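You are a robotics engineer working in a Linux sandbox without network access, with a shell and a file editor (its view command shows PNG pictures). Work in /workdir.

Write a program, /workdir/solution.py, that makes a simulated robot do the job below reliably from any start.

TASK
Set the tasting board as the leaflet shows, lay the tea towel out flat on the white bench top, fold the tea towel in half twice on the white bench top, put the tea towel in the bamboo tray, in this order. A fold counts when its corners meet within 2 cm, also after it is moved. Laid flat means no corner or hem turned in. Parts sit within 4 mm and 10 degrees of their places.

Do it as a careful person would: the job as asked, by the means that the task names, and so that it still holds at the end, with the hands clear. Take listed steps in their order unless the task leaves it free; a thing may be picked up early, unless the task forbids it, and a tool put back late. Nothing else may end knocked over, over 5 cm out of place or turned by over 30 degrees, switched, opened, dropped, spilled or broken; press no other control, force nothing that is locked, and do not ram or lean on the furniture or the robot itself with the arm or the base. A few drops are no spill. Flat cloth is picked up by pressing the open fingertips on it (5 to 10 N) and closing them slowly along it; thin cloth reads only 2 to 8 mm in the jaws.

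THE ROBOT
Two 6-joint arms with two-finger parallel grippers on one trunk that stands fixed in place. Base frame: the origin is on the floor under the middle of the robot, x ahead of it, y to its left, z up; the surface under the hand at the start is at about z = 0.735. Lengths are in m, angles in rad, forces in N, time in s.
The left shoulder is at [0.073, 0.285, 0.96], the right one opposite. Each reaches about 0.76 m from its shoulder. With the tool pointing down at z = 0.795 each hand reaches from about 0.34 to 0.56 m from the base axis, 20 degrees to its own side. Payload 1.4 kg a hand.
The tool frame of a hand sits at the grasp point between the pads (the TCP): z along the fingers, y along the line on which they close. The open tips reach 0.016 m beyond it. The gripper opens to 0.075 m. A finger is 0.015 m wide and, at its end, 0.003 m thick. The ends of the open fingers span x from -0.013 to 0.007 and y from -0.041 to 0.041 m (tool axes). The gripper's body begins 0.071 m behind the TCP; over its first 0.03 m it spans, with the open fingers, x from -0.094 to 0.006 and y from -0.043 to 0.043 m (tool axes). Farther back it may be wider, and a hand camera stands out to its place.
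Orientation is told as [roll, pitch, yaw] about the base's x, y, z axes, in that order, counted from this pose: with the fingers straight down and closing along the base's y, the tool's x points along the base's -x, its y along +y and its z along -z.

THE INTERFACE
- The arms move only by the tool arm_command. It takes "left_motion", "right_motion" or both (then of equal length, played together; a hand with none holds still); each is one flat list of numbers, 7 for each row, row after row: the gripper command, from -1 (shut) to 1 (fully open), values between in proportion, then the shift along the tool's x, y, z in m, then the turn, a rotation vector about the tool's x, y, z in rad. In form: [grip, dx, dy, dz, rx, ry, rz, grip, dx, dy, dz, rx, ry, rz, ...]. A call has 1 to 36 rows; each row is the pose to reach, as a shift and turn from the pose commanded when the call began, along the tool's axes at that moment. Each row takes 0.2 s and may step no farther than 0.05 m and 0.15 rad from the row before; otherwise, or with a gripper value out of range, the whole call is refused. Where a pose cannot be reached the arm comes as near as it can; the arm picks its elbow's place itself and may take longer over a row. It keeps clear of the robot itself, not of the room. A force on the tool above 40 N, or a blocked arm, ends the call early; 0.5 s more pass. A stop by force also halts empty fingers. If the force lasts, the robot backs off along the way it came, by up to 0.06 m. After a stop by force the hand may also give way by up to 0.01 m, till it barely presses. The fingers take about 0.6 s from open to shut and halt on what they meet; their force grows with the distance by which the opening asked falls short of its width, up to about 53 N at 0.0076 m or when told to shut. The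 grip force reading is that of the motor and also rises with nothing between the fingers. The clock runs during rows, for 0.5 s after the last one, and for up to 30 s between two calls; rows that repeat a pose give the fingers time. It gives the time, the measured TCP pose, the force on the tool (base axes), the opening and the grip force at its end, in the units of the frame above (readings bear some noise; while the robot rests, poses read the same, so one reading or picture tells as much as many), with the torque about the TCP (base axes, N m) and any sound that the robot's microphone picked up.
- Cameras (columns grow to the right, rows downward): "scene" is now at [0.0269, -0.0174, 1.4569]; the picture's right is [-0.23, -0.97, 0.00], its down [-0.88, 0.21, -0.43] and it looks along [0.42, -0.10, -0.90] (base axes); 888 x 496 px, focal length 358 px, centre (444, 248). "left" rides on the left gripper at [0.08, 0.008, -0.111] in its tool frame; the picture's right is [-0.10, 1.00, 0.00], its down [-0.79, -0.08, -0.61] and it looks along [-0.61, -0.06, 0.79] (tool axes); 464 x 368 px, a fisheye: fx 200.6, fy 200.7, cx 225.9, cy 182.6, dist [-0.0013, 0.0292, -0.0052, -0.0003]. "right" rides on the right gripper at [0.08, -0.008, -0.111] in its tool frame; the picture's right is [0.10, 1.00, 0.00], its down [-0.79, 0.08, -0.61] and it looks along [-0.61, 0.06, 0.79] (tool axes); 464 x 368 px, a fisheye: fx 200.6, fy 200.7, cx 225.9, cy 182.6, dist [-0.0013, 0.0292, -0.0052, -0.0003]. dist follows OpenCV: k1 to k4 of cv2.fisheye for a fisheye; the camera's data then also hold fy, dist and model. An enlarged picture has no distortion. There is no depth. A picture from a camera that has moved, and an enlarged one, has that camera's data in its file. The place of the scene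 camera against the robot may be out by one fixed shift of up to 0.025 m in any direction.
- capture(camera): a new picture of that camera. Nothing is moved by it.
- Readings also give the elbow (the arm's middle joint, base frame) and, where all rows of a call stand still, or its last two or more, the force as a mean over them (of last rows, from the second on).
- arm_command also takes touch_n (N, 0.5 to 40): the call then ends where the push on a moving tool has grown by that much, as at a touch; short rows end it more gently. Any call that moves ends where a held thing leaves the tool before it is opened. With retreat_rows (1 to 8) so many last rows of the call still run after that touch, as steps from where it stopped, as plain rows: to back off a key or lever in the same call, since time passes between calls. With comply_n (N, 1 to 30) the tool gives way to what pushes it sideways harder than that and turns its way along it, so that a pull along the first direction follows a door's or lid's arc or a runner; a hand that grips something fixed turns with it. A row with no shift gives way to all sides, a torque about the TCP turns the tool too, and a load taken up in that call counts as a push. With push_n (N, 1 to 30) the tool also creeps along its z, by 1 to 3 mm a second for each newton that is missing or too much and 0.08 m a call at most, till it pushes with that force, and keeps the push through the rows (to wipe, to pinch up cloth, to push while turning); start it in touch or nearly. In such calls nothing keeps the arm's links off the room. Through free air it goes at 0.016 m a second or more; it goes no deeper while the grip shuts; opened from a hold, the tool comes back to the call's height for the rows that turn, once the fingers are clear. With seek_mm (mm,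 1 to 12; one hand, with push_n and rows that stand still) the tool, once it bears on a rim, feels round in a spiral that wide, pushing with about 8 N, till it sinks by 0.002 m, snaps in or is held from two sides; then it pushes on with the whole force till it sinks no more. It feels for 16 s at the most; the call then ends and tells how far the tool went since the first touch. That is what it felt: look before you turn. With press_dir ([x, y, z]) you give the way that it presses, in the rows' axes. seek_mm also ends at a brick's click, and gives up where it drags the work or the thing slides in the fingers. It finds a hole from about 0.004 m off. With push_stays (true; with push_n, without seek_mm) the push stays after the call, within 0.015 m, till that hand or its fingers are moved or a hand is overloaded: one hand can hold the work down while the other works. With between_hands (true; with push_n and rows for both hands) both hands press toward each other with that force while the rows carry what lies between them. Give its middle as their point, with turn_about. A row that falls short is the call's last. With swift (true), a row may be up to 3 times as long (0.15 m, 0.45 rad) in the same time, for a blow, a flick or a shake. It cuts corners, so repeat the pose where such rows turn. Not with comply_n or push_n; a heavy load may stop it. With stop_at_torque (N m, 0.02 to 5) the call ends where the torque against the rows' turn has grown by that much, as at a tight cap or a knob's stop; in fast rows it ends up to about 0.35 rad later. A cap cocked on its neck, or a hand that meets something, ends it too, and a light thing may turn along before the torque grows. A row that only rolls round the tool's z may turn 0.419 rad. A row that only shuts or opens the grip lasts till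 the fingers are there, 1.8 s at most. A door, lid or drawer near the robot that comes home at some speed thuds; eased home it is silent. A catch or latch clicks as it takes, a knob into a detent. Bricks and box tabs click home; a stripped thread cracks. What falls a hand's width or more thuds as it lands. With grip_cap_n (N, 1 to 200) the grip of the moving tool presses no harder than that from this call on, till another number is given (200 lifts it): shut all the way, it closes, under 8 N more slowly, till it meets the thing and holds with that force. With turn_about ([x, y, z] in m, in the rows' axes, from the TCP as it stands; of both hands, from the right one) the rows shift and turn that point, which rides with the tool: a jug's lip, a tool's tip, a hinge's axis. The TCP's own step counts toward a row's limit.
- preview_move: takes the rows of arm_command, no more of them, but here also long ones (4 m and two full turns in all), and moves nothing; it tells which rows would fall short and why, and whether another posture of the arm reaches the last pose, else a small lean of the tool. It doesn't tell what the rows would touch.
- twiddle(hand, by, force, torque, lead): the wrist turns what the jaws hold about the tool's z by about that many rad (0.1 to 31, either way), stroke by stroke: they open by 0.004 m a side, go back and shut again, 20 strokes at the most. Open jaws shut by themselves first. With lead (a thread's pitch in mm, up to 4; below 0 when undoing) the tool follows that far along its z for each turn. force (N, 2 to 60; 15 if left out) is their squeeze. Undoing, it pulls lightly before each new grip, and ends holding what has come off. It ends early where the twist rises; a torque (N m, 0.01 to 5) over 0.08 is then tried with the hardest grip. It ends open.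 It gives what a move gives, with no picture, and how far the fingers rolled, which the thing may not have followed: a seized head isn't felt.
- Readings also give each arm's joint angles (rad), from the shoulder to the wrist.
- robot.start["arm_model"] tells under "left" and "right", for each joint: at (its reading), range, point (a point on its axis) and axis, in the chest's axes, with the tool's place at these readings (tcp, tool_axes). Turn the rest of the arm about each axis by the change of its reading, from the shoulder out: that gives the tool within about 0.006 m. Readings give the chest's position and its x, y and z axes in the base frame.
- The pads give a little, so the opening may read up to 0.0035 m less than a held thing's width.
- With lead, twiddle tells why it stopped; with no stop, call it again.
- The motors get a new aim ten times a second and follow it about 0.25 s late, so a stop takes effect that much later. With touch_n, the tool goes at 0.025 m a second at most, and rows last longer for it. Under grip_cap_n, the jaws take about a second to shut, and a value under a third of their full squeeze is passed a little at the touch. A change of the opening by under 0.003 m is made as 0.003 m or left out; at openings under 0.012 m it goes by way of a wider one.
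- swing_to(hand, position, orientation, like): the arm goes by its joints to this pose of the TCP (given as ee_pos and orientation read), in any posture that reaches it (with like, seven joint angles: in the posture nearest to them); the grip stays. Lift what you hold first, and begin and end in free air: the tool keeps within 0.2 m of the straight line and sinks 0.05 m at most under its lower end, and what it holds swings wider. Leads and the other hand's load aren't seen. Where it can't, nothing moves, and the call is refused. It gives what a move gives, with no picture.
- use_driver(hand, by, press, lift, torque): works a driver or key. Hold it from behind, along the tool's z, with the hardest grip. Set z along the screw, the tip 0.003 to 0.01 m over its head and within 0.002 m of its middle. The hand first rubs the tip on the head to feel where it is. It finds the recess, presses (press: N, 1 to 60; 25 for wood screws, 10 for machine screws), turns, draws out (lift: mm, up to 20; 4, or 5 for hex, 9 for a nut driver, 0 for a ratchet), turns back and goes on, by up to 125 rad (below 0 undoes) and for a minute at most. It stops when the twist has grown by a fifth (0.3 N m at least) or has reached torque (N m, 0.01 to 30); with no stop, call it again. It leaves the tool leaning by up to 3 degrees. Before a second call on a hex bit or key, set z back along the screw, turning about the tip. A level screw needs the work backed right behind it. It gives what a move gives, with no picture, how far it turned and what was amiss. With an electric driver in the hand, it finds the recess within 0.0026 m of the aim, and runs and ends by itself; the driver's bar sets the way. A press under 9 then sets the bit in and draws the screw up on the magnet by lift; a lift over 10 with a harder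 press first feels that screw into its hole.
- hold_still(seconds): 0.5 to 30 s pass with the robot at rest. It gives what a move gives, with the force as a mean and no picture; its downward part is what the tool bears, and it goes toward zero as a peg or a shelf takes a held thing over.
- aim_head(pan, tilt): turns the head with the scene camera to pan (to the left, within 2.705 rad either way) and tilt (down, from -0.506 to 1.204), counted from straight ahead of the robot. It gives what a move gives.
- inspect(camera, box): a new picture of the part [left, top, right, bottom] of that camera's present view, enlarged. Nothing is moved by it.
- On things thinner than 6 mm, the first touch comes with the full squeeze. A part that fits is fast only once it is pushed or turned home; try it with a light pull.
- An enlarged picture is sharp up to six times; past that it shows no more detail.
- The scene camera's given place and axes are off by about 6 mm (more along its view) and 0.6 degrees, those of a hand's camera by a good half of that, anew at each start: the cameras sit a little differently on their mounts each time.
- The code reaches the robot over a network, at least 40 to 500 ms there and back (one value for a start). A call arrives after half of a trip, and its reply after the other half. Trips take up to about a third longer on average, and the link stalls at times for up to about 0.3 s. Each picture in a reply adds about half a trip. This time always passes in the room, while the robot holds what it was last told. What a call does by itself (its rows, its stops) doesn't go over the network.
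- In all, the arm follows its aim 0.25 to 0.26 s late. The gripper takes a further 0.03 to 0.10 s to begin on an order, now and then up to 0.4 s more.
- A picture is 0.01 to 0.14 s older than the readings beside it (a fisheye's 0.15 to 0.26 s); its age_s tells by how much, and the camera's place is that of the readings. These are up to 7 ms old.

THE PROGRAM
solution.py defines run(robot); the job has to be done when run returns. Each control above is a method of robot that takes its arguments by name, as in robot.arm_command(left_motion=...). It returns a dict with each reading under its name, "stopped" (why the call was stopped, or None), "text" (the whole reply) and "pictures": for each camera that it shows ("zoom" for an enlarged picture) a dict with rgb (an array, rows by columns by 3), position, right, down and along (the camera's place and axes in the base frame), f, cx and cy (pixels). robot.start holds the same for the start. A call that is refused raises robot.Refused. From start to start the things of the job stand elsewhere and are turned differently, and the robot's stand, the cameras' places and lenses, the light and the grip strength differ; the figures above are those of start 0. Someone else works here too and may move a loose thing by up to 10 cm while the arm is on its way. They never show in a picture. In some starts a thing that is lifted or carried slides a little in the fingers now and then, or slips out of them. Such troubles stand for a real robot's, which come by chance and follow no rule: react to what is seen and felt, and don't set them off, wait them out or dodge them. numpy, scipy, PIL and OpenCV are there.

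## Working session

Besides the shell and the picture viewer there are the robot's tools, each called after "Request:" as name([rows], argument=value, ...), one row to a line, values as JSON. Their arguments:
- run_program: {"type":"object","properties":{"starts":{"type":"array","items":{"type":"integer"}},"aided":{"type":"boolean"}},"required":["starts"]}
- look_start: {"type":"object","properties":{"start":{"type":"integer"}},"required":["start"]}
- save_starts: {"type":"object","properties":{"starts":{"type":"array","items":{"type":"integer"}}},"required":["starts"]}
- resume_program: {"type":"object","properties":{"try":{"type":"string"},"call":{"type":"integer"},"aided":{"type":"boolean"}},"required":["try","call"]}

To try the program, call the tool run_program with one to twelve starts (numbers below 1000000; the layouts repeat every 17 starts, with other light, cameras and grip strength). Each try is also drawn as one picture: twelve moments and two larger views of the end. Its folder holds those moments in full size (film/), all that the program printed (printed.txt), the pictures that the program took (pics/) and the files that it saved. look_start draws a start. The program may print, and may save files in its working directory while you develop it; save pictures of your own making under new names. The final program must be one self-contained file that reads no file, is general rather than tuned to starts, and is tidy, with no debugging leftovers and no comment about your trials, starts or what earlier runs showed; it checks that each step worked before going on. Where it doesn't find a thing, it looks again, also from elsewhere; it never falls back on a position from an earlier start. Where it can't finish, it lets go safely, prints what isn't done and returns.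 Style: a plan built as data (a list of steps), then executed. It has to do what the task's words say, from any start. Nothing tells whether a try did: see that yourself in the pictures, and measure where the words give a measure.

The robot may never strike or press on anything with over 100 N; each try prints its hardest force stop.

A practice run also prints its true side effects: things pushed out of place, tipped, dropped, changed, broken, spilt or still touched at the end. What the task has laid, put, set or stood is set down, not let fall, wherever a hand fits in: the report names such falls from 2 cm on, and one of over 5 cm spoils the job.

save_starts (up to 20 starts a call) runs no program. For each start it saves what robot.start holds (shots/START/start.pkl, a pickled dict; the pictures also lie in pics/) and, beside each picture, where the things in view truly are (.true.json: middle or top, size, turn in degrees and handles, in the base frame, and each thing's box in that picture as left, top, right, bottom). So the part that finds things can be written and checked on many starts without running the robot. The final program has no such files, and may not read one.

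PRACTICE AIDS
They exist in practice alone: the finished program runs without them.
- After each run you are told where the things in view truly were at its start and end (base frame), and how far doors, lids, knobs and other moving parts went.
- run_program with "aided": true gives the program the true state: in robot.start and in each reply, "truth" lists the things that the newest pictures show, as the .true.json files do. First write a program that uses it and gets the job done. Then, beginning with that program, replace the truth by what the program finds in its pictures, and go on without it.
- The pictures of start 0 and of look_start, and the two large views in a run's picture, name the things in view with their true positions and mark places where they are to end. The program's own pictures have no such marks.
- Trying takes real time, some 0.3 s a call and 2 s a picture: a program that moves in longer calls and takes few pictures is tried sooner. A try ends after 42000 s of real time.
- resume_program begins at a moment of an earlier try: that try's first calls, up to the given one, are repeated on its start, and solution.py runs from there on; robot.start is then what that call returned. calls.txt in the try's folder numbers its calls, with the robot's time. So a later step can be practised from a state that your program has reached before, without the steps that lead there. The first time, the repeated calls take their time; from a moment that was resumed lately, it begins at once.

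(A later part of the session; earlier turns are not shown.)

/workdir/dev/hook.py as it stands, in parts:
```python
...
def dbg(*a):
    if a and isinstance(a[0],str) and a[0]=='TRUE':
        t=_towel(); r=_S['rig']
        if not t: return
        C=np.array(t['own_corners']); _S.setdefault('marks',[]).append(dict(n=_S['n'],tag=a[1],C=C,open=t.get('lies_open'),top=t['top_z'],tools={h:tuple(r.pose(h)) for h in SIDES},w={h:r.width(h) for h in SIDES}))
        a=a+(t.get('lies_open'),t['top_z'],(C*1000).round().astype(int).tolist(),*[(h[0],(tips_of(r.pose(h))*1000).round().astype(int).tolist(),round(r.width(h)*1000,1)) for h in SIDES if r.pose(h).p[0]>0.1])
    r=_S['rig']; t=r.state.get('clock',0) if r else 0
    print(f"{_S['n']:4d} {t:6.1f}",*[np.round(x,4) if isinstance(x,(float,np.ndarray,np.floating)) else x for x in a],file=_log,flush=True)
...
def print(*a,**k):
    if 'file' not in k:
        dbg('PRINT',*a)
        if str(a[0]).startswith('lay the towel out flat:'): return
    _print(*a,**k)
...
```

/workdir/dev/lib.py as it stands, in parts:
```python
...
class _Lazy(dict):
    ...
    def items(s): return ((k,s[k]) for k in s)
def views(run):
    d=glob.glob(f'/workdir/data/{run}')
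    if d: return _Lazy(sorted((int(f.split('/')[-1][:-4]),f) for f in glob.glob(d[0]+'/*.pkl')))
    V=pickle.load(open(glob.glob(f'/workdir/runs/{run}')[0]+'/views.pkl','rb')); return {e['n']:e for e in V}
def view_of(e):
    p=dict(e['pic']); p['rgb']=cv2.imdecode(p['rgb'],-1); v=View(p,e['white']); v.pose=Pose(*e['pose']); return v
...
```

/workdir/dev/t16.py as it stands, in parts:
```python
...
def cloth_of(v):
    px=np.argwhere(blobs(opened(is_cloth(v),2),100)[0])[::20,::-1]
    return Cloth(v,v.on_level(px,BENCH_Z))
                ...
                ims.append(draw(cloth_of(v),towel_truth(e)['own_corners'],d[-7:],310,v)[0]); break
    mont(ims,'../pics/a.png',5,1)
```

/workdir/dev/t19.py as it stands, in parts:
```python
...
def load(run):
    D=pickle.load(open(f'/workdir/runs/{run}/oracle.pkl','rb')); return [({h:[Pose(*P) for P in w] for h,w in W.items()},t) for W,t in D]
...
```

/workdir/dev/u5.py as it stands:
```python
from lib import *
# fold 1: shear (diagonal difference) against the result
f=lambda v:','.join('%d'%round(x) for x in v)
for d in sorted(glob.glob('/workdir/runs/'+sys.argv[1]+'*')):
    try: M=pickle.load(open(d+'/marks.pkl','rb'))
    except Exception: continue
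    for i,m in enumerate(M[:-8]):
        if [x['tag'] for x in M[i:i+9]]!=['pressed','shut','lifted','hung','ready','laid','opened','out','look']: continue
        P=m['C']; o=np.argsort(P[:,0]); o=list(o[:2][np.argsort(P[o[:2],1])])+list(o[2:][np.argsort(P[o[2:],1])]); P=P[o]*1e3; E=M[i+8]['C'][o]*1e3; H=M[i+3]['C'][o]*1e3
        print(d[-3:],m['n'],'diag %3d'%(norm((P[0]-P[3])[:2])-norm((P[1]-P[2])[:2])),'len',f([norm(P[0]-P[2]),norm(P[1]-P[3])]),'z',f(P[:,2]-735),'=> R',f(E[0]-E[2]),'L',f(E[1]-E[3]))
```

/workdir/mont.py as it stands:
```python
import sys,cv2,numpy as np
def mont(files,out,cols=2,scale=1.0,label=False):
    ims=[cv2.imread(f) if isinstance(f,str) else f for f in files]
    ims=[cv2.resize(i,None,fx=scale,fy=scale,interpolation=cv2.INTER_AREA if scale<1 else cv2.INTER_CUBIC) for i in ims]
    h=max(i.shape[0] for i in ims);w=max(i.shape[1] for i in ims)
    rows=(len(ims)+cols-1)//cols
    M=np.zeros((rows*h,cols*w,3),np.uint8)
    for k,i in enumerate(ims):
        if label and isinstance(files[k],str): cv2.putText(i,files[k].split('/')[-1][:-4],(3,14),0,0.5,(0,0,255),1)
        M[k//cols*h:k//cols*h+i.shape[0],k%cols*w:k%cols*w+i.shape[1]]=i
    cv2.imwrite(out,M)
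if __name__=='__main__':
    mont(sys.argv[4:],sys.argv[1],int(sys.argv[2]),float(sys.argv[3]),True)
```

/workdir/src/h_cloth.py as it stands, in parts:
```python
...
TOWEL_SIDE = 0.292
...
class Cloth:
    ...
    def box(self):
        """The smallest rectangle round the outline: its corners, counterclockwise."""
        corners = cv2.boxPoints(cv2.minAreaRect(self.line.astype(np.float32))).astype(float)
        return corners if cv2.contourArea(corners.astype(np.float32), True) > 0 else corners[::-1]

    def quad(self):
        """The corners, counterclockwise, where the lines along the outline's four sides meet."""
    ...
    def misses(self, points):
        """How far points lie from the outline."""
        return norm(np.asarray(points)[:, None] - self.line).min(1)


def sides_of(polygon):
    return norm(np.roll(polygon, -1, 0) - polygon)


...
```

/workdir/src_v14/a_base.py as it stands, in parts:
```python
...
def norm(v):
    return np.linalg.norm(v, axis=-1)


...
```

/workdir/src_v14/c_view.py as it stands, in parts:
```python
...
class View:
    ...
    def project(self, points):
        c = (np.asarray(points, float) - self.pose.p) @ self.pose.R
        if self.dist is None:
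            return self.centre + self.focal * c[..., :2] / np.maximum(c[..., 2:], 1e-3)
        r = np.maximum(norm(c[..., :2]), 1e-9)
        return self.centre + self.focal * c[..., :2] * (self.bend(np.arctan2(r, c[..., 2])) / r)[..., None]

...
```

```bash
cd /workdir/dev; cat > v2.py <<'E'
import sys,re,glob
# per spread: openness sequence and robot time
for d in sorted(glob.glob('/workdir/runs/'+sys.argv[1]+'*')):
    on=False
    for l in open(d+'/dbg.txt'):
        w=l.split()
        if len(w)<3 or not w[0].isdigit(): continue
        if w[2]=='STEP':
            if on: print(' => %ds'%(float(w[1])-t0))
            on='lay the towel' in l; t0=float(w[1])
            if on: print(d[-3:],'t%d'%t0,end=': ')
        elif on and w[2]=='TRUE' and w[3]=='look': print(' %d'%(float(w[4])*100),end='')
        elif on and w[2]=='LAY': print({'lay_out':'','turn_over':'T','shake':'S'}.get(w[3],w[3])+('' if w[3]!='lay_out' else {'0.011':'c'}.get(w[4],'h')),end='')
        elif on and w[2]=='MEND': print('i' if int(w[3])<4 else 'p',end='')
        elif on and w[2]=='PRINT' and 'lay the' in l: print('!',end='')
    if on: print(' ...')
E
python3 v2.py 064; grep -h "^real" ../runs/06[456]*/printed.txt | tr '\n' ';'
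```

```text
238 t387:  32c 38c! 26c 49c 70c 69c! 68c 57c 89p 93i 95i 93T 79h 94p 95i 95i 94T 78h 99i 97T! 94T 77h 95p 93p 93T! 92p 92T 71h 89p 88p 88p 88p 88T 70h! 66h 94p 93i 93p 94T 79i 80h 99i 97T 85h 84c! 83c 98i 97T 80i 80h! 76h! 76h! 76c 79c 98i 97T 84h 94i 93p 94p 94i 93p 94T 80i 80h 98i 95i 95T 79h 95i 94p 94T! 91p 91p 92p 92p 92T 79i 79h 98i 96T! 93p 95T 84h! 81h 93p 93p 93i 94p 94p 94T 78h 98i 97 => 4621s
239 t268:  33c 47c 76c 89p 89p 89p 89i 90T 84h 98i 96i 96T 77h 88T 65i 65h 98i 98T 84h 94p 94T 82i 82h 90p 90p 90p 90i 90p 90p 90p 90i 93p 93p 93T 76h! 75h 98i 96 => 1453s
239 t1792:  46S 40c! 40c 57c! 23S 25c 42c 54c 52c 51c 44c 27c 47c 48c! 54c 53c! 54c 47c 50c 45c! 24c 55c 88p 88p 88p 88i 90p 90p 90i 91T 76i 76h 95i 95T 82i 80h 73c 94i 94T 82i 81h 96i 95T 78h 98 => 2330s
240 t439:  31c 52c 95p 96i 97i 97T 83h 97 => 436s
240 t1269:  25S 39c! 40c 38c 49c 45c 45c 40c! 41c 46c 48c 48c 47c 22c!! 42c 57c 43c 47c 54c 41c! 38c 36c 59c! 32c! 31c 38c 34c 42c 41c 71c! 73c! 74c! 74c 83p 83p 83p 83p 82p 82p 83p 83p 83p 84i 82p 82i 83T 82i 80h! 76i 78h 88p 93p 95i 95i 95i 95T 80h! 75h 95i 95i 96i 95T 85i 84h 97i 96T 83h 91p 93p 93p 93i 92p 92T! 91T 73! ...
241 t263:  35c 46c! 46c 63c 63c 92p 92p 92i 92T 83h 98 => 499s
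241 t1096:  26S 26S 35c 64c 93p 93i 93T 77h 84p 87p 87p 87p 90p 90p 90p 91p 92T 74h 98i 96T 84h 87p 91p 94p 95p 95p 95T 80h 98i 97 => 1181s
241 t2527:  51c 48c 96i 96 => 173s
241 t3120:  27S 35c! 36c 60c! 59c 63c! 61c 87c 87p 88p 89i 90p 91i 93i 93p 92i 93T 83i 83i 82h 96T 85h 97i 96T 79h 94p 94T 85h 96p 97i 97i 96 => 1393s
242 t242:  31c 38c 40c 48c 67c 62c! 63c 59c 38c 39c! 70c! 72c 72c! 71c! 74c! 73c 88T 77h 97i 96 => 1087s
242 t1648:  28S 27S 24S 33c 35c 43c! 42c! 25S 26S 30c 38c 36c 34c 46c 79p 81p 87p 91i 90p 92T! 92T 79h! 76h 89p 89p 89i 89T 69i 68h 94i 94T 82h 85p 85p 88p 88p 88T 68i 68h 95T 81h! 79h 86p 86p 88p 86T 67h 95 => 2083s
242 t3890:  51c 51c 50c 49c! 50c 43c 89p 89p 89i 89i 90T 82i 83h 94i 94T 82h 91p 91p 94p 94i 96T 82i 81h 87p 87p 89p 89i 91p 91p 91T 82! ...
243 t267:  30S 38c 60c 75c! 76c 85c! 88c 83p 83p 83p 83i 82T 82i 82h 95p 95i 94T 80h 89p 89p 89p 89i 91p 91T 74h 96i 99T 80h 92p 92p 92p 92i 92p 92p 92p 92T 75h 92 => 1328s
243 t1966:  26S 38c 47c 47c 38c! 33c 50c! 51c! 51c 89p 89p 92p 92i 91p 94i 93T 84h 92i 93p 93i 91T! 91p 91p 91T 77i 77h 90p 90p 90T 66h 97T 81h 97 => 1319s
243 t3653:  27S 25c 32c 93i 91p 91i 92T! 90p 90p 90T 72h 95p 95i 95T! 92p 92T 80h! 77h 98i 96p 96T 79h! 78h 95p 95i 95T 80h 94p 94p 94T 72h 92p 92p 92i 91T 78i 77h 54c 95i 95i 95T 83! ...
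244 t287:  31c 44c 72c 94i 97 => 272s
244 t926:  25S 35c 38c 91p 92p 91i 91c 99i 96i 96T 83h 98i 96i 96T 83h 97i 97 => 794s
244 t2073:  25S 27S 31c 42c 73c! 72c! 70c 72c! 69c 68c 96i 94 => 638s
244 t3058:  26S 23S 26S 40c 53c 56c! 54c 90p 90i 90i 90i 91p 91T 83i 82h 95i 95T 83i 81h 94p 94i 94T 84h 94p 96i 95i 95 => 1292s
245 t227:  33c 51c! 51c! 51c! 52c 74c! 74c 75c 74c 69c 67c 86T 82h 97i 97i 97T 86h 92p 92p 92T 72h 100 => 1044s
245 t1516:  20S 28S 38c 33c 36c 37c 37c 44c 89p 87p 87p 87i 86i 88T 77i 77h! 75h! 75h! 76c! 75c! 77c 94i 93T 81h! 25c! 21c 36c 63c 71c! 72c 42c 41c 40c 72c! 72c 94i 93i 93T 81h 96T 83h 95i 95T 81h 93p 93T 74h 94 => 2416s
247 t303:  31c 56c 60c 98 => 208s
247 t884:  28S 28S 31c 31c 51c 82c 92i 90c! 88c! 86c! 57c 55c 45c 42c 49c 48c 49c 70c 76c! 26c! 22c 34c 38c! 40c 32c 35c 48c 46c 53c 56c 42c 79T 70i 69h! 69h! 68h 87T! 86p 86p 86i 87p 87p 87i 91p 91i 90T 83h 89p 89p 89p 89i 89p 89i 90p 90T 74h 96i 95i 95T 84h 96i 95p 95i 94T 84h 97i 96i 96T 85h 90p 90p 90p 90i 93p 93i 92p 92T 73h 95i 94i 94i 95T 84h! 80h 95p 95i 94T 84i 81h 95i 95T 84h 95! ...
248 t330:  30c 50c 96i 97 => 224s
248 t840:  27S 38c 44c 41c 39c 43c 68c 78c 98i 96 => 599s
248 t1857:  26S! 26S 44c! 53c 77c 94i 93i 93T 84i 80h 79c! 85p 85p 85i 88p 88p 88i 88p 91p 91p 91T 74h 96i 95 => 985s
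248 t3281:  26S 38c 37c 42c 37c 57c 45c 41c 40c 36c! 39c 38c 42c 59c 56c 78c! 79T 78i 75h 91p 91p 90i 93i 94i 94T 82i 81i 81h 94p 97i 96 => 1771s
249 t497:  30c 56c 52c 92p 92i 91i 91T 81h 97i 96T 86h 99i 99i 98T 86h 98i 98T 85h 98i 97T 84h 98i 97T 85h 97i 97T 84h 98i 98 => 1390s
249 t2236:  26S 26S 39c 50c 94i 95i 95T 84h 97i 97i 97T 83h 98i 95i 95T 84h 97 => 809s
249 t3400:  26S 44c 49c 54c! 54c 97i 96T 85h 97i 97 => 497s
249 t4197:  26S 28S 24c 36c 70c 68c! 67c 85p 92T 82h 94p 95p 97i 95i 94p 95T 84h 97i 97 => 886s
real 1784 clock 2053.7 calls 2524;real 9068 clock 5274.7 calls 3296;real 8723 clock 4370.0 calls 2811;real 10093 clock 5231.9 calls 3066;real 8443 clock 4875.4 calls 3198;real 10114 clock 5081.4 calls 3318;real 10017 clock 5278.4 calls 3428;real 8642 clock 4716.2 calls 2849;real 8619 clock 4290.6 calls 2916;real 10121 clock 4919.1 calls 3235;real 10123 clock 5149.1 calls 2880;real 9931 clock 5430.3 calls 3539;real 328 clock 203.6 calls 154;real 270 clock 203.2 calls 160;real 316 clock 231.3 calls 174;real 333 clock 226.5 calls 171;real 330 clock 213.6 calls 171;real 288 clock 211.7 calls 168;real 4035 clock 1176.2 calls 1001;real 4161 clock 1306.3 calls 1097;real 3218 clock 983.7 calls 597;real 3904 clock 1063.6 calls 739;real 4147 clock 1263.5 calls 750;real 4069 clock 1281.8 calls 1024;real 3496 clock 1066.8 calls 933;real 3723 clock 1053.8 calls 706;real 4167 clock 1168.5 calls 839;real 4137 clock 1212.9 calls 882;real 4094 clock 1218.7 calls 808;real 4081 clock 1216.0 calls 901;
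```

```bash
cd /workdir/dev; python3 u5.py 064; python3 u5.py 063; python3 u5.py 066; cat k6.py; python3 k6.py | head -40
```

```text
238 3163 diag  -8 len 280,280 z 10,5,10,14 => R 10,8,-22 L 8,2,-15
239 1222 diag  10 len 279,276 z 6,11,11,5 => R 4,-15,-12 L -10,-15,-2
239 2682 diag   4 len 288,280 z 5,1,1,3 => R 3,-4,-2 L 12,-5,-1
240 652 diag -23 len 289,277 z 1,1,1,13 => R -1,7,-2 L 3,19,-13
241 623 diag  -1 len 295,293 z 1,1,1,6 => R -1,5,-1 L -5,1,-1
241 1584 diag   0 len 290,279 z 1,5,1,4 => R -2,-6,-1 L 8,-4,-15
241 1851 diag  14 len 283,284 z 1,9,1,5 => R 1,-4,-2 L 1,-7,-7
241 2993 diag  14 len 279,285 z 6,1,1,9 => R -1,-2,0 L 0,-3,-15
242 967 diag -20 len 291,287 z 9,7,9,11 => R -18,18,-4 L 5,11,-13
242 2449 diag -14 len 281,286 z 1,5,6,6 => R -1,0,-11 L 3,8,-2
243 1161 diag  29 len 284,271 z 5,1,3,12 => R 5,-15,-3 L 5,-7,-14
243 2213 diag -14 len 284,292 z 1,4,1,1 => R -3,11,0 L 0,2,-3
244 474 diag   0 len 287,278 z 2,2,1,2 => R -1,-1,-1 L 2,-1,-4
244 1137 diag  20 len 286,292 z 1,6,14,1 => R 12,-19,-19 L 14,-10,0
244 1712 diag  22 len 278,282 z 6,8,12,1 => R 7,-12,-20 L -2,-3,-2
244 2657 diag  16 len 281,284 z 2,1,1,6 => R 0,-6,-6 L 1,-8,-6
245 976 diag   3 len 294,295 z 3,2,1,7 => R -2,-6,0 L -1,0,-7
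245 2721 diag -21 len 284,280 z 2,5,1,17 => R -1,13,0 L 8,1,-17
247 520 diag   8 len 281,288 z 1,1,1,1 => R -14,-13,0 L -3,-15,0
248 426 diag  19 len 289,288 z 1,3,9,1 => R 5,-11,-20 L -4,-5,-1
248 889 diag  -6 len 293,285 z 8,1,15,7 => R -5,3,-12 L 4,8,-11
248 1668 diag -21 len 274,288 z 6,4,1,11 => R -2,1,-1 L 5,9,-12
248 2858 diag -23 len 280,282 z 11,6,1,8 => R -7,6,-1 L 6,7,-14
249 1411 diag -15 len 293,277 z 1,1,1,9 => R 0,3,-1 L 7,13,-15
249 2123 diag  12 len 289,289 z 6,11,1,1 => R 3,-5,-2 L 1,-6,-6
249 2648 diag  13 len 286,284 z 1,2,6,8 => R 6,-3,-13 L 1,-5,-11
249 3349 diag  19 len 286,288 z 4,10,1,1 => R 3,-16,-2 L 6,-8,-5
250 222 diag  11 len 285,290 z 1,3,3,1 => R -1,-4,-7 L -6,-3,-1
252 258 diag   1 len 290,286 z 6,4,1,1 => R -2,-1,-4 L 2,-4,-1
256 517 diag   9 len 291,256 z 1,1,2,2 => R 2,5,-1 L -1,9,-4
from lib import *
U=pickle.load(open('u1_064.pkl','rb'))
f=lambda v:','.join('%d'%round(x) for x in np.atleast_1d(v))
def order(C):
    c=C.mean(0); return [np.argmax((C[:,:2]-c[:2])@s) for s in SQUARE]
def shear(C):
    row=unit(C[3]-C[0]+C[2]-C[1]); return (C[1]-C[0]+C[2]-C[3])@row/2*1e3
A=[];B=[]
for name,M in U.items():
    I=[i for i,m in enumerate(M) if m['tag']=='look']
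    for a,b in zip(I,I[1:]):
        S={m['tag']:m for m in M[a+1:b]}
        if 'out' in S and 'hung' in S and (M[a]['open'] or 0)>0.9:
            o=order(M[a]['C']); A.append([shear(m['C'][o]) for m in (M[a],S['shut'],S['hung'],S['ready'],S['laid'],M[b])])
        elif 'down' in S and 'ready' in S and (M[b]['open'] or 0)>0.92 and (M[a]['open'] or 0)>0.66:
            o=order(M[b]['C']); R=S['ready']['C'][o]; line=unit(at(R[3]-R[0]+R[2]-R[1],0))
            B.append([(R[3,2]-R[0,2])*1e3,(R[2,2]-R[1,2])*1e3,(R[1]-R[0]+R[2]-R[3])@line*500]+[shear(m['C'][o]) for m in (M[a],S['hung'],S['ready'],S['laid'],M[b])])
print('fold1: flat shut hung ready laid end'); print(' | '.join(f(r) for r in A))
print('Lh: top tilt, bottom tilt, lean, before hung ready laid end'); B=np.array(B); print(len(B),B.std(0)); print(np.corrcoef(B.T).round(2)); print(' | '.join(f(r) for r in B[:24]))
fold1: flat shut hung ready laid end
-6,-5,-3,-5,-4,-4 | 7,6,13,10,11,15 | 3,-1,10,6,7,6 | -16,-16,-14,-16,-13,-13 | -1,-3,-4,-7,-3,-3 | 0,1,4,5,5,5 | 9,7,7,7,6,6 | 11,5,5,5,3,3 | -15,-13,-11,-11,-14,-14 | -10,-9,-6,-8,-4,-4 | 21,15,12,13,12,12 | -9,-9,-6,-7,-7,-7 | -1,-2,1,2,1,1 | 14,11,17,14,17,16 | 15,14,6,7,7,7 | 11,8,5,6,7,7 | 3,2,3,-1,4,3 | -15,-14,-7,-9,-7,-7 | 6,3,14,15,14,14 | 14,12,9,9,7,8 | -5,-7,-3,-4,-6,-5 | -15,-10,-7,-10,-5,-5 | -17,-16,-11,-15,-7,-6 | -10,-9,-7,-9,-7,-8 | 8,8,7,7,6,6 | 9,9,5,8,4,4 | 14,12,14,10,12,12
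Lh: top tilt, bottom tilt, lean, before hung ready laid end
81 [12.9957 15.456  16.427  19.5428 13.5416 15.113  15.8281 20.6249]
[[ 1.    0.4   0.24  0.23 -0.17 -0.18  0.2   0.28]
 [ 0.4   1.    0.34  0.11 -0.1  -0.13  0.01  0.03]
 [ 0.24  0.34  1.    0.41  0.83  0.84  0.87  0.81]
 [ 0.23  0.11  0.41  1.    0.33  0.31  0.48  0.48]
 [-0.17 -0.1   0.83  0.33  1.    0.97  0.85  0.76]
 [-0.18 -0.13  0.84  0.31  0.97  1.    0.84  0.74]
 [ 0.2   0.01  0.87  0.48  0.85  0.84  1.    0.92]
 [ 0.28  0.03  0.81  0.48  0.76  0.74  0.92  1.  ]]
-2,-10,0,-2,2,5,2,2 | 0,-4,-4,10,0,-3,-2,-1 | 6,-20,-17,-9,-13,-12,-20,-15 | -6,-9,2,2,7,7,5,-2 | 17,-3,-4,-15,-1,2,6,12 | -30,-32,-12,-7,11,14,-6,-19 | -2,-15,7,4,12,13,12,19 | -11,11,-9,1,-11,-9,-17,-23 | -2,-13,10,-6,14,16,14,13 | -12,2,-7,-19,-4,-3,-9,-15 | -1,-22,-1,6,5,7,4,6 | 3,9,1,-4,-4,-3,-3,-6 | -5,15,-4,-3,-10,-8,-18,-43 | 9,-12,30,4,18,31,32,29 | 2,-6,13,14,14,14,13,14 | -15,-9,-9,-29,0,0,7,-7 | -6,-10,3,31,-5,-5,10,22 | -8,-15,10,-7,1,19,4,-5 | 14,-6,10,2,-3,7,5,3 | 5,-1,-20,-17,-20,-21,-15,-16 | -2,-15,12,6,15,18,22,33 | -6,0,-6,15,-3,-4,-4,-15 | 22,-13,-16,2,-19,-19,-5,-1 | 9,5,6,7,2,1,4,7
```

```bash
cd /workdir/dev; cat t16.py | head -20; cat > v3.py <<'E'
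from lib import *
from t16 import cloth_of
import re
# collects twice-folded looks: view, true corners
out=[]
for run in sys.argv[2:]:
  for d in sorted(glob.glob('/workdir/runs/'+run+'*')):
    name=d.split('/')[-1]
    if not glob.glob('/workdir/data/'+name): continue
    V=views(name); step=''; last=None
    for l in open(d+'/dbg.txt'):
        w=l.split()
        if len(w)<4: continue
        if w[2]=='STEP': step=' '.join(w[3:])
        if w[2]=='FOLDED':
            e=V[int(w[0])]; t=[x for x in e['truth'] or [] if x['name']=='tea towel' and 'own_corners' in x]
            if not t: continue
            C=np.array(t[0]['own_corners'])
            if last is not None and np.abs(C-last).max()<0.002: continue
            last=C; e={k:e[k] for k in('pic','white','pose')}; out.append(dict(name=name,n=int(w[0]),folds=int(w[3]),step=step,e=e,C=C,top=t[0]['top_z'],open=t[0]['lies_open']))
pickle.dump(out,open(sys.argv[1],'wb')); print(len(out),sum(o['folds']==2 for o in out))
E
ls ../data | cut -c1-3 | uniq -c; python3 v3.py folded.pkl 061 062 063 064 066
```

```text
from lib import *
def cloth_of(v):
    px=np.argwhere(blobs(opened(is_cloth(v),2),100)[0])[::20,::-1]
    return Cloth(v,v.on_level(px,BENCH_Z))
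def draw(c,C=None,label='',size=380,view=None):
    im=np.clip(c.chart.draw(view,view.rgb)[...,::-1]*250,0,255).astype(np.uint8); n=im.shape[0]; k=size/n
    im=np.ascontiguousarray(cv2.resize(im,(size,size),interpolation=cv2.INTER_AREA if k<1 else cv2.INTER_LINEAR).transpose(1,0,2)[::-1,::-1])
    px=lambda p:(size-1-c.chart.cells(p)*k)[...,::-1]
    for q in c.corners():
        u=px(q.point).astype(int); col=(0,0,255) if q.trust>0.4 else (255,0,0)
        cv2.circle(im,tuple(u.tolist()),2,col,-1)
        if q.trust>0.08: cv2.putText(im,f'{q.trust*100:.0f}',(int(u[0])+4,int(u[1])-4),0,.45,col,1)
    if C is not None:
        for i,u in enumerate(px(np.array(C)).astype(int)): cv2.putText(im,'abcd'[i],(int(u[0])-4,int(u[1])+4),0,.5,(0,200,255),2)
    cv2.putText(im,label,(3,14),0,.45,(0,0,0),1); return im,px
def towel_truth(e):
    t=[x for x in e['truth'] or [] if x['name']=='tea towel' and 'own_corners' in x]; return t[0] if t else None
if __name__=='__main__':
    ims=[]
    for run in ['010_start2','010_start5','010_start16']:
      1 063
     12 064
      6 065
     12 066
154 68
```

```bash
cd /workdir/dev; cat > v4.py <<'E'
from lib import *
from t16 import cloth_of
f=lambda v:','.join('%d'%round(x) for x in v)
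D=[o for o in pickle.load(open('folded.pkl','rb')) if o['folds']==2]
ims=[]; S=240
for o in D:
    C=o['C']; o['d']=norm(C[:,None]-C).max()*1e3; o['d2']=norm((C[:,None]-C)[...,:2]).max()*1e3
D=[o for o in D if o['d']<45]
D=[o for o in D if ('check' in o['step'])==(sys.argv[1]=='t') and ('check' in o['step'] or 'put' in o['step'])]
for o in sorted(D,key=lambda o:o['d2']):
    v=view_of(o['e']); c=cloth_of(v); q=c.quad(); C=o['C']; k=np.argmin(norm(q-C[:,:2].mean(0))); q=np.roll(q,-k,0)
    print(o['name'][-3:],o['n'],o['step'][:8],'d %d d2 %d'%(o['d'],o['d2']),'z',f(np.sort(C[:,2])*1e3-735),'sides',f(sides_of(q)*1e3),'box',f(sides_of(c.box())[:2]*1e3),'miss',f(c.misses(q)*1e3),'area %.3f'%(c.area/TOWEL_SIDE**2))
    mid=q.mean(0); R=0.1; g=np.linspace(R,-R,S); P=np.stack([*np.meshgrid(mid[0]+g,mid[1]+g,indexing='ij'),np.full((S,S),0.738)],-1)
    uv=v.project(P.reshape(-1,3)).reshape(S,S,2).astype(np.float32); im=cv2.remap(cv2.GaussianBlur(v.rgb.astype(np.float32),(0,0),0.8),uv[...,0],uv[...,1],cv2.INTER_CUBIC)[...,::-1]
    im=np.clip(im*330,0,255).astype(np.uint8).copy(); cv2.putText(im,'%s %d: %d/%d'%(o['name'][-3:],o['n'],o['d'],o['d2']),(3,14),0,.5,(0,0,255),1)
    cv2.circle(im,tuple(int(t) for t in ((mid+R-q[0])/(2*R)*S)[::-1]),3,(0,0,255),-1); ims.append(im)
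mont(ims,'../pics/a.png',7,1)
E
python3 v4.py t
```

```text
245 2914 check th d 8 d2 5 z 5,11,11,13 sides 151,152,149,156 box 159,152 miss 5,3,9,2 area 0.273
249 2305 check th d 10 d2 6 z 8,10,11,17 sides 156,153,145,150 box 154,156 miss 5,4,3,6 area 0.269
240 842 check th d 7 d2 6 z 5,6,8,12 sides 154,157,155,149 box 156,159 miss 1,1,4,2 area 0.281
244 2847 check th d 10 d2 7 z 5,6,9,13 sides 151,153,151,152 box 153,157 miss 4,2,3,1 area 0.273
248 1092 check th d 20 d2 14 z 5,7,13,24 sides 148,155,150,152 box 155,151 miss 0,5,2,1 area 0.271
244 1893 check th d 24 d2 14 z 5,9,11,25 sides 153,154,145,150 box 153,156 miss 1,3,7,1 area 0.268
248 1075 check th d 19 d2 15 z 5,7,12,23 sides 153,154,147,153 box 155,156 miss 4,4,2,1 area 0.273
244 657 check th d 19 d2 19 z 5,5,6,7 sides 148,144,156,154 box 157,161 miss 5,1,12,7 area 0.268
250 681 check th d 20 d2 20 z 5,10,11,12 sides 154,154,149,151 box 156,155 miss 8,2,7,4 area 0.270
241 811 check th d 24 d2 22 z 5,7,17,18 sides 154,155,148,159 box 159,154 miss 5,6,4,17 area 0.273
241 2087 check th d 23 d2 22 z 5,7,10,14 sides 162,162,148,166 box 168,160 miss 5,15,7,3 area 0.294
249 3537 check th d 23 d2 23 z 5,5,10,12 sides 153,146,146,162 box 161,153 miss 16,1,1,9 area 0.270
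249 1592 check th d 36 d2 29 z 7,8,13,29 sides 158,150,140,155 box 155,158 miss 6,9,3,7 area 0.266
248 1861 check th d 35 d2 31 z 5,8,12,26 sides 158,155,152,162 box 160,166 miss 16,5,7,20 area 0.281
243 2409 check th d 33 d2 32 z 7,8,9,12 sides 156,151,146,164 box 157,163 miss 11,0,5,9 area 0.276
256 923 check th d 33 d2 32 z 5,5,12,16 sides 162,149,140,165 box 162,161 miss 16,2,2,4 area 0.276
248 1880 check th d 37 d2 34 z 5,7,11,23 sides 157,155,151,166 box 159,167 miss 15,5,5,22 area 0.281
244 1318 check th d 40 d2 35 z 7,9,13,29 sides 158,166,120,157 box 149,170 miss 6,23,0,5 area 0.262
```

View /workdir/pics/a.png

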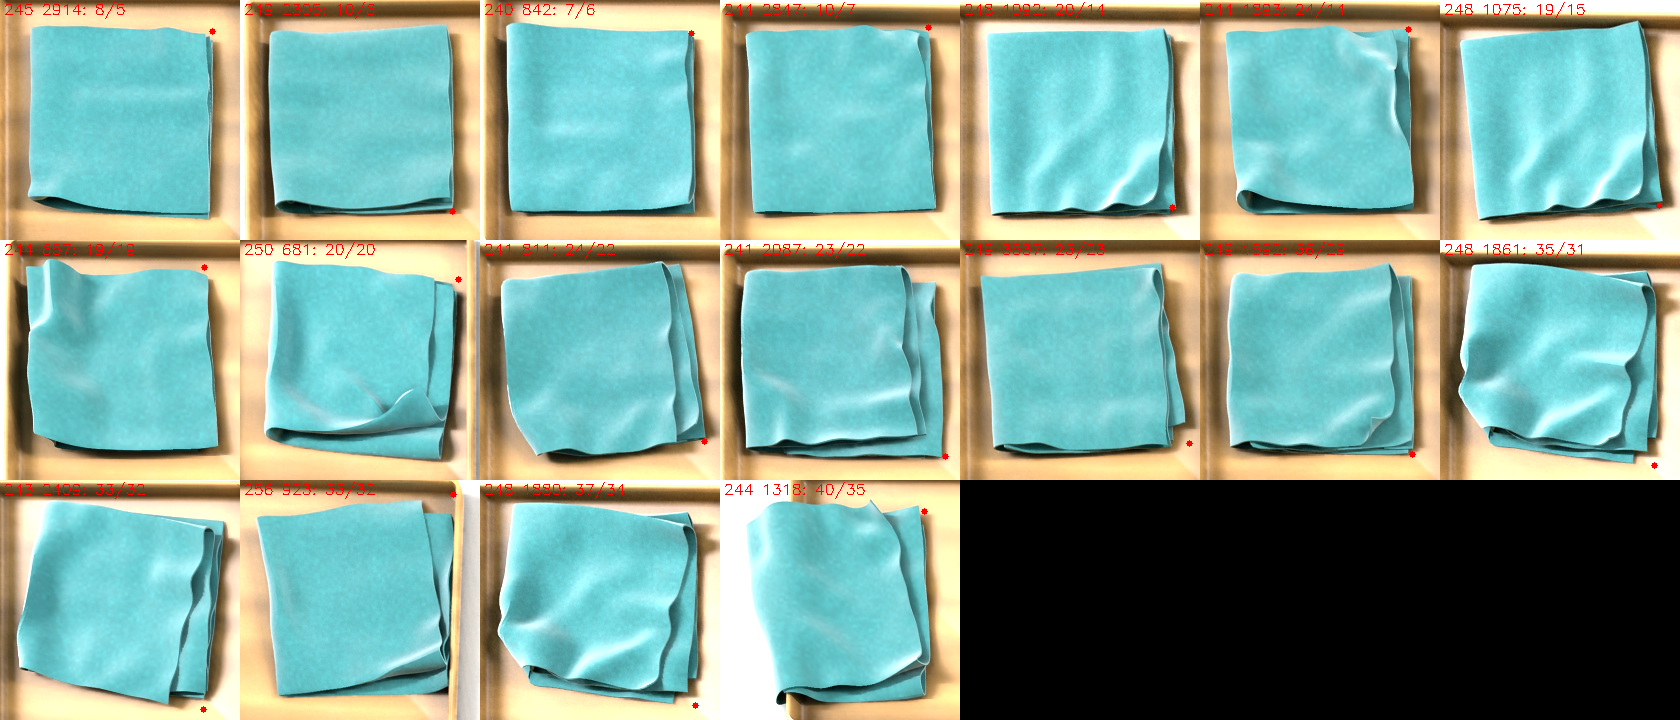

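```bash
cd /workdir/dev; python3 v4.py b
```

```text
244 2822 put the  d 12 d2 8 z 1,1,6,11 sides 150,151,150,153 box 154,152 miss 6,0,4,2 area 0.271
249 2280 put the  d 14 d2 9 z 4,6,6,14 sides 155,153,150,146 box 156,152 miss 4,4,5,5 area 0.268
244 1868 put the  d 27 d2 13 z 1,3,5,25 sides 147,150,146,149 box 150,154 miss 2,1,3,7 area 0.260
241 3170 put the  d 22 d2 14 z 2,4,5,22 sides 164,145,154,152 box 164,151 miss 5,3,9,4 area 0.278
243 2383 put the  d 17 d2 15 z 1,2,6,9 sides 152,152,153,154 box 154,157 miss 5,2,3,6 area 0.275
241 2062 put the  d 18 d2 16 z 1,2,8,10 sides 164,141,141,162 box 161,157 miss 7,2,18,2 area 0.268
248 1049 put the  d 21 d2 16 z 1,3,6,19 sides 151,153,152,154 box 154,155 miss 4,4,1,2 area 0.275
249 1567 put the  d 28 d2 18 z 3,3,9,25 sides 153,146,153,150 box 155,150 miss 6,0,8,7 area 0.266
241 786 put the  d 19 d2 19 z 1,3,10,12 sides 152,152,148,154 box 153,156 miss 8,4,0,4 area 0.270
249 3512 put the  d 21 d2 21 z 3,4,5,7 sides 154,144,144,164 box 153,161 miss 18,2,0,4 area 0.270
248 1835 put the  d 32 d2 27 z 2,2,6,19 sides 156,153,156,152 box 158,159 miss 12,2,4,15 area 0.276
249 2804 put the  d 31 d2 27 z 1,1,12,21 sides 172,143,155,139 box 172,146 miss 3,14,0,4 area 0.272
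240 817 put the  d 29 d2 28 z 1,1,3,8 sides 154,157,153,145 box 158,154 miss 2,3,5,7 area 0.274
244 632 put the  d 29 d2 29 z 1,1,1,1 sides 156,151,142,153 box 160,156 miss 8,2,6,13 area 0.264
243 1342 put the  d 31 d2 31 z 1,4,4,9 sides 155,141,161,142 box 166,144 miss 9,4,3,9 area 0.262
245 2889 put the  d 33 d2 31 z 1,9,10,12 sides 151,152,148,157 box 157,152 miss 5,2,7,5 area 0.271
243 1317 put the  d 32 d2 32 z 1,4,4,11 sides 154,141,165,153 box 165,149 miss 9,3,6,19 area 0.270
244 1293 put the  d 38 d2 32 z 3,4,7,25 sides 154,155,152,167 box 167,155 miss 9,6,7,10 area 0.284
```

View /workdir/pics/a.png

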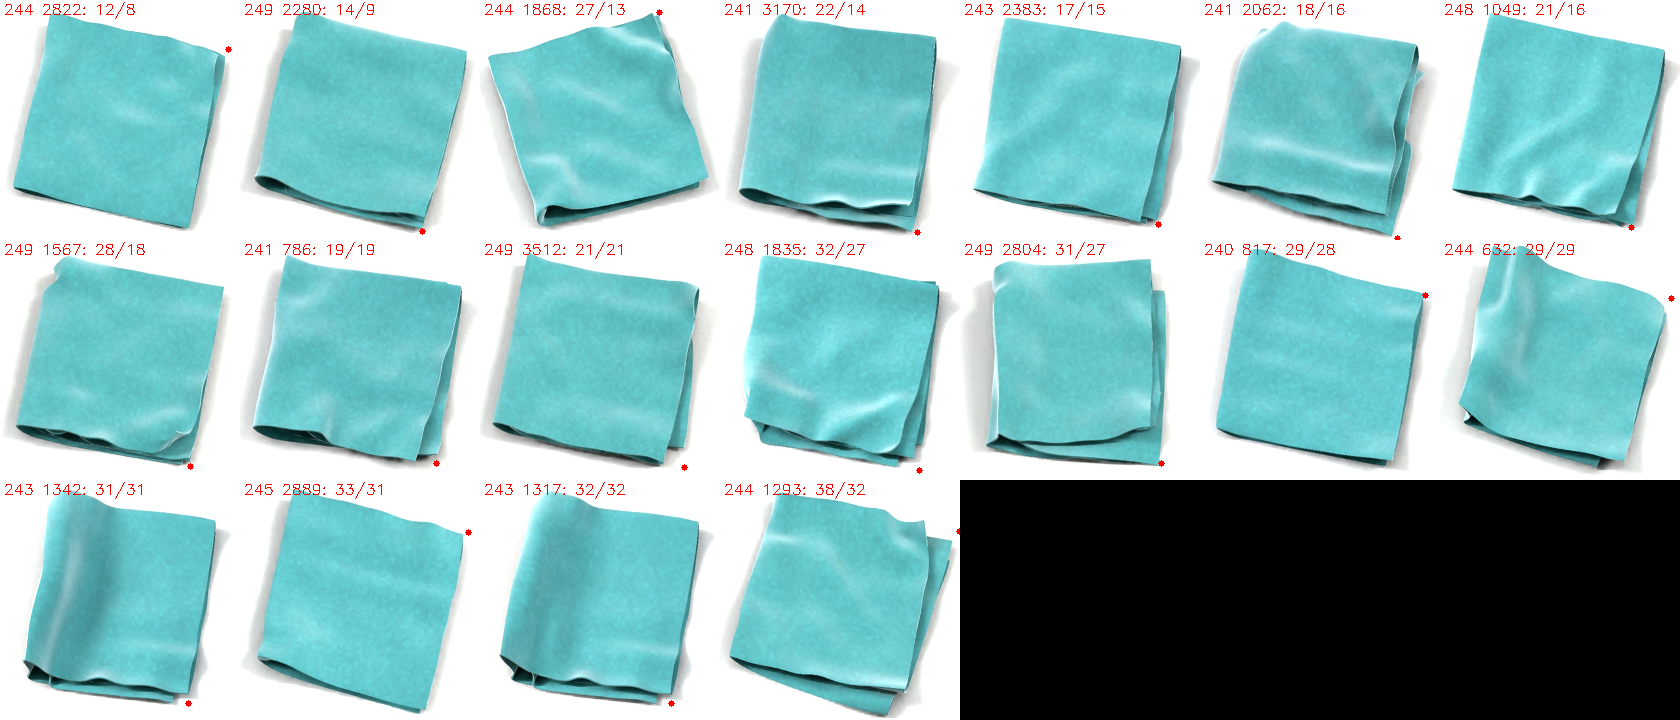

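```bash
cd /workdir/dev; cat > v5.py <<'E'
from lib import *
U=pickle.load(open('u1_064.pkl','rb'))
f=lambda v:','.join('%d'%round(x) for x in np.atleast_1d(v))
R=[]
for name,M in U.items():
    for i,m in enumerate(M[:-3]):
        C=m['C']; d=norm(C[:,None]-C).max()*1e3
        R.append((d,name[-3:],m['n'],m['tag'],f([norm(x['C'][:,None]-x['C']).max()*1e3 for x in M[i-1:i+4]]),[x['tag'] for x in M[i-1:i+4]]))
for r in sorted(R,reverse=True)[:60:4]: print(r)
for t in('look','hung','ready','laid'): print(t,np.percentile([r[0] for r in R if r[3]==t],[50,90,99,100]))
E
python3 v5.py; head -5 ../runs/066_start250/calls.txt; grep -n "STEP" ../runs/066_start25[069]/dbg.txt | head -40 | cut -c1-120
```

```text
(np.float64(419.8583094330753), '243', 688, 'opened', '389,420,418,418,416', ['down', 'opened', 'look', 'look', 'pressed'])
(np.float64(417.66493747979376), '243', 696, 'look', '418,418,416,416,416', ['look', 'look', 'pressed', 'stroked', 'ironed'])
(np.float64(417.31163415366217), '243', 717, 'crimp', '417,417,417,417,394', ['crimp', 'crimp', 'look', 'pressed', 'shut'])
(np.float64(417.23135069167563), '249', 839, 'opened', '386,417,416,416,415', ['down', 'opened', 'look', 'pressed', 'stroked'])
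(np.float64(416.611329658712), '241', 1219, 'opened', '390,417,416,416,404', ['down', 'opened', 'look', 'pressed', 'stroked'])
(np.float64(416.5213079783555), '249', 1257, 'crimp', '416,417,417,417,416', ['crimp', 'crimp', 'crimp', 'look', 'pressed'])
(np.float64(416.5105040692251), '245', 731, 'pressed', '417,417,415,415,415', ['look', 'pressed', 'stroked', 'ironed', 'crimp'])
(np.float64(416.3940441456866), '243', 713, 'stroked', '416,416,416,416,417', ['pressed', 'stroked', 'ironed', 'crimp', 'crimp'])
(np.float64(415.9867786360524), '248', 1261, 'opened', '362,416,414,413,412', ['down', 'opened', 'look', 'pressed', 'stroked'])
(np.float64(415.8978239904604), '243', 2105, 'opened', '386,416,412,411,386', ['down', 'opened', 'look', 'pressed', 'shut'])
(np.float64(415.865362827923), '244', 1087, 'look', '418,416,416,415,415', ['opened', 'look', 'pressed', 'stroked', 'ironed'])
(np.float64(415.81125525892156), '249', 1256, 'crimp', '416,416,417,417,417', ['ironed', 'crimp', 'crimp', 'crimp', 'look'])
(np.float64(415.7992303985182), '249', 3318, 'look', '416,416,416,416,394', ['crimp', 'look', 'look', 'pressed', 'shut'])
(np.float64(415.78840772681485), '249', 999, 'pressed', '416,416,390,388,352', ['look', 'pressed', 'shut', 'lifted', 'hung'])
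(np.float64(415.78840772681485), '249', 970, 'pressed', '416,416,414,415,415', ['look', 'pressed', 'stroked', 'ironed', 'crimp'])
look [355.4089 410.1317 415.7987 417.6649]
hung [338.8658 361.9898 378.6531 412.4088]
ready [335.9955 363.2088 377.0294 395.3909]
laid [334.711  376.6384 388.4048 407.6138]
1 1.2 s aim_head
2 6.3 s arm_command
3 6.4 s capture
4 6.8 s inspect
5 7.6 s inspect
../runs/066_start250/dbg.txt:2:   0    0.0 STEP look the bench over
../runs/066_start250/dbg.txt:10:  15    6.3 STEP lay the towel out flat
../runs/066_start250/dbg.txt:119: 188  234.6 STEP fold the towel in half
../runs/066_start250/dbg.txt:161: 251  305.2 STEP press the crease flat
../runs/066_start250/dbg.txt:188: 291  355.0 STEP iron the corners
../runs/066_start250/dbg.txt:226: 380  456.4 STEP turn the towel lengthwise
../runs/066_start250/dbg.txt:275: 450  531.1 STEP fold the towel in half again
../runs/066_start250/dbg.txt:327: 527  618.5 STEP iron the top corner
../runs/066_start250/dbg.txt:352: 578  670.0 STEP turn the towel to the tray
../runs/066_start250/dbg.txt:383: 622  712.9 STEP put the towel in the tray
../runs/066_start250/dbg.txt:408: 666  765.5 STEP check the towel in the tray
../runs/066_start250/dbg.txt:420: 681  769.5 STEP check the board
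../runs/066_start250/dbg.txt:431: 695  769.5 STEP lay the towel out flat
../runs/066_start256/dbg.txt:2:   0    0.0 STEP look the bench over
../runs/066_start256/dbg.txt:7:  12    6.0 STEP lay the towel out flat
../runs/066_start256/dbg.txt:304: 481  578.2 STEP fold the towel in half
../runs/066_start256/dbg.txt:345: 544  648.7 STEP press the crease flat
../runs/066_start256/dbg.txt:367: 578  692.7 STEP iron the corners
../runs/066_start256/dbg.txt:401: 663  787.8 STEP turn the towel lengthwise
../runs/066_start256/dbg.txt:440: 723  856.2 STEP fold the towel in half again
../runs/066_start256/dbg.txt:479: 786  924.0 STEP iron the top corner
../runs/066_start256/dbg.txt:502: 835  973.2 STEP turn the towel to the tray
../runs/066_start256/dbg.txt:525: 871 1013.2 STEP put the towel in the tray
../runs/066_start256/dbg.txt:546: 911 1062.6 STEP check the towel in the tray
../runs/066_start256/dbg.txt:555: 923 1066.8 STEP check the board
../runs/066_start259/dbg.txt:2:   0    0.0 STEP look the bench over
../runs/066_start259/dbg.txt:6:  11    5.9 STEP lay the towel out flat
../runs/066_start259/dbg.txt:71: 126  178.5 STEP fold the towel in half
../runs/066_start259/dbg.txt:110: 189  268.4 STEP lay the towel out flat
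../runs/066_start259/dbg.txt:273: 473  648.1 STEP fold the towel in half
../runs/066_start259/dbg.txt:316: 541  732.8 STEP lay the towel out flat
```

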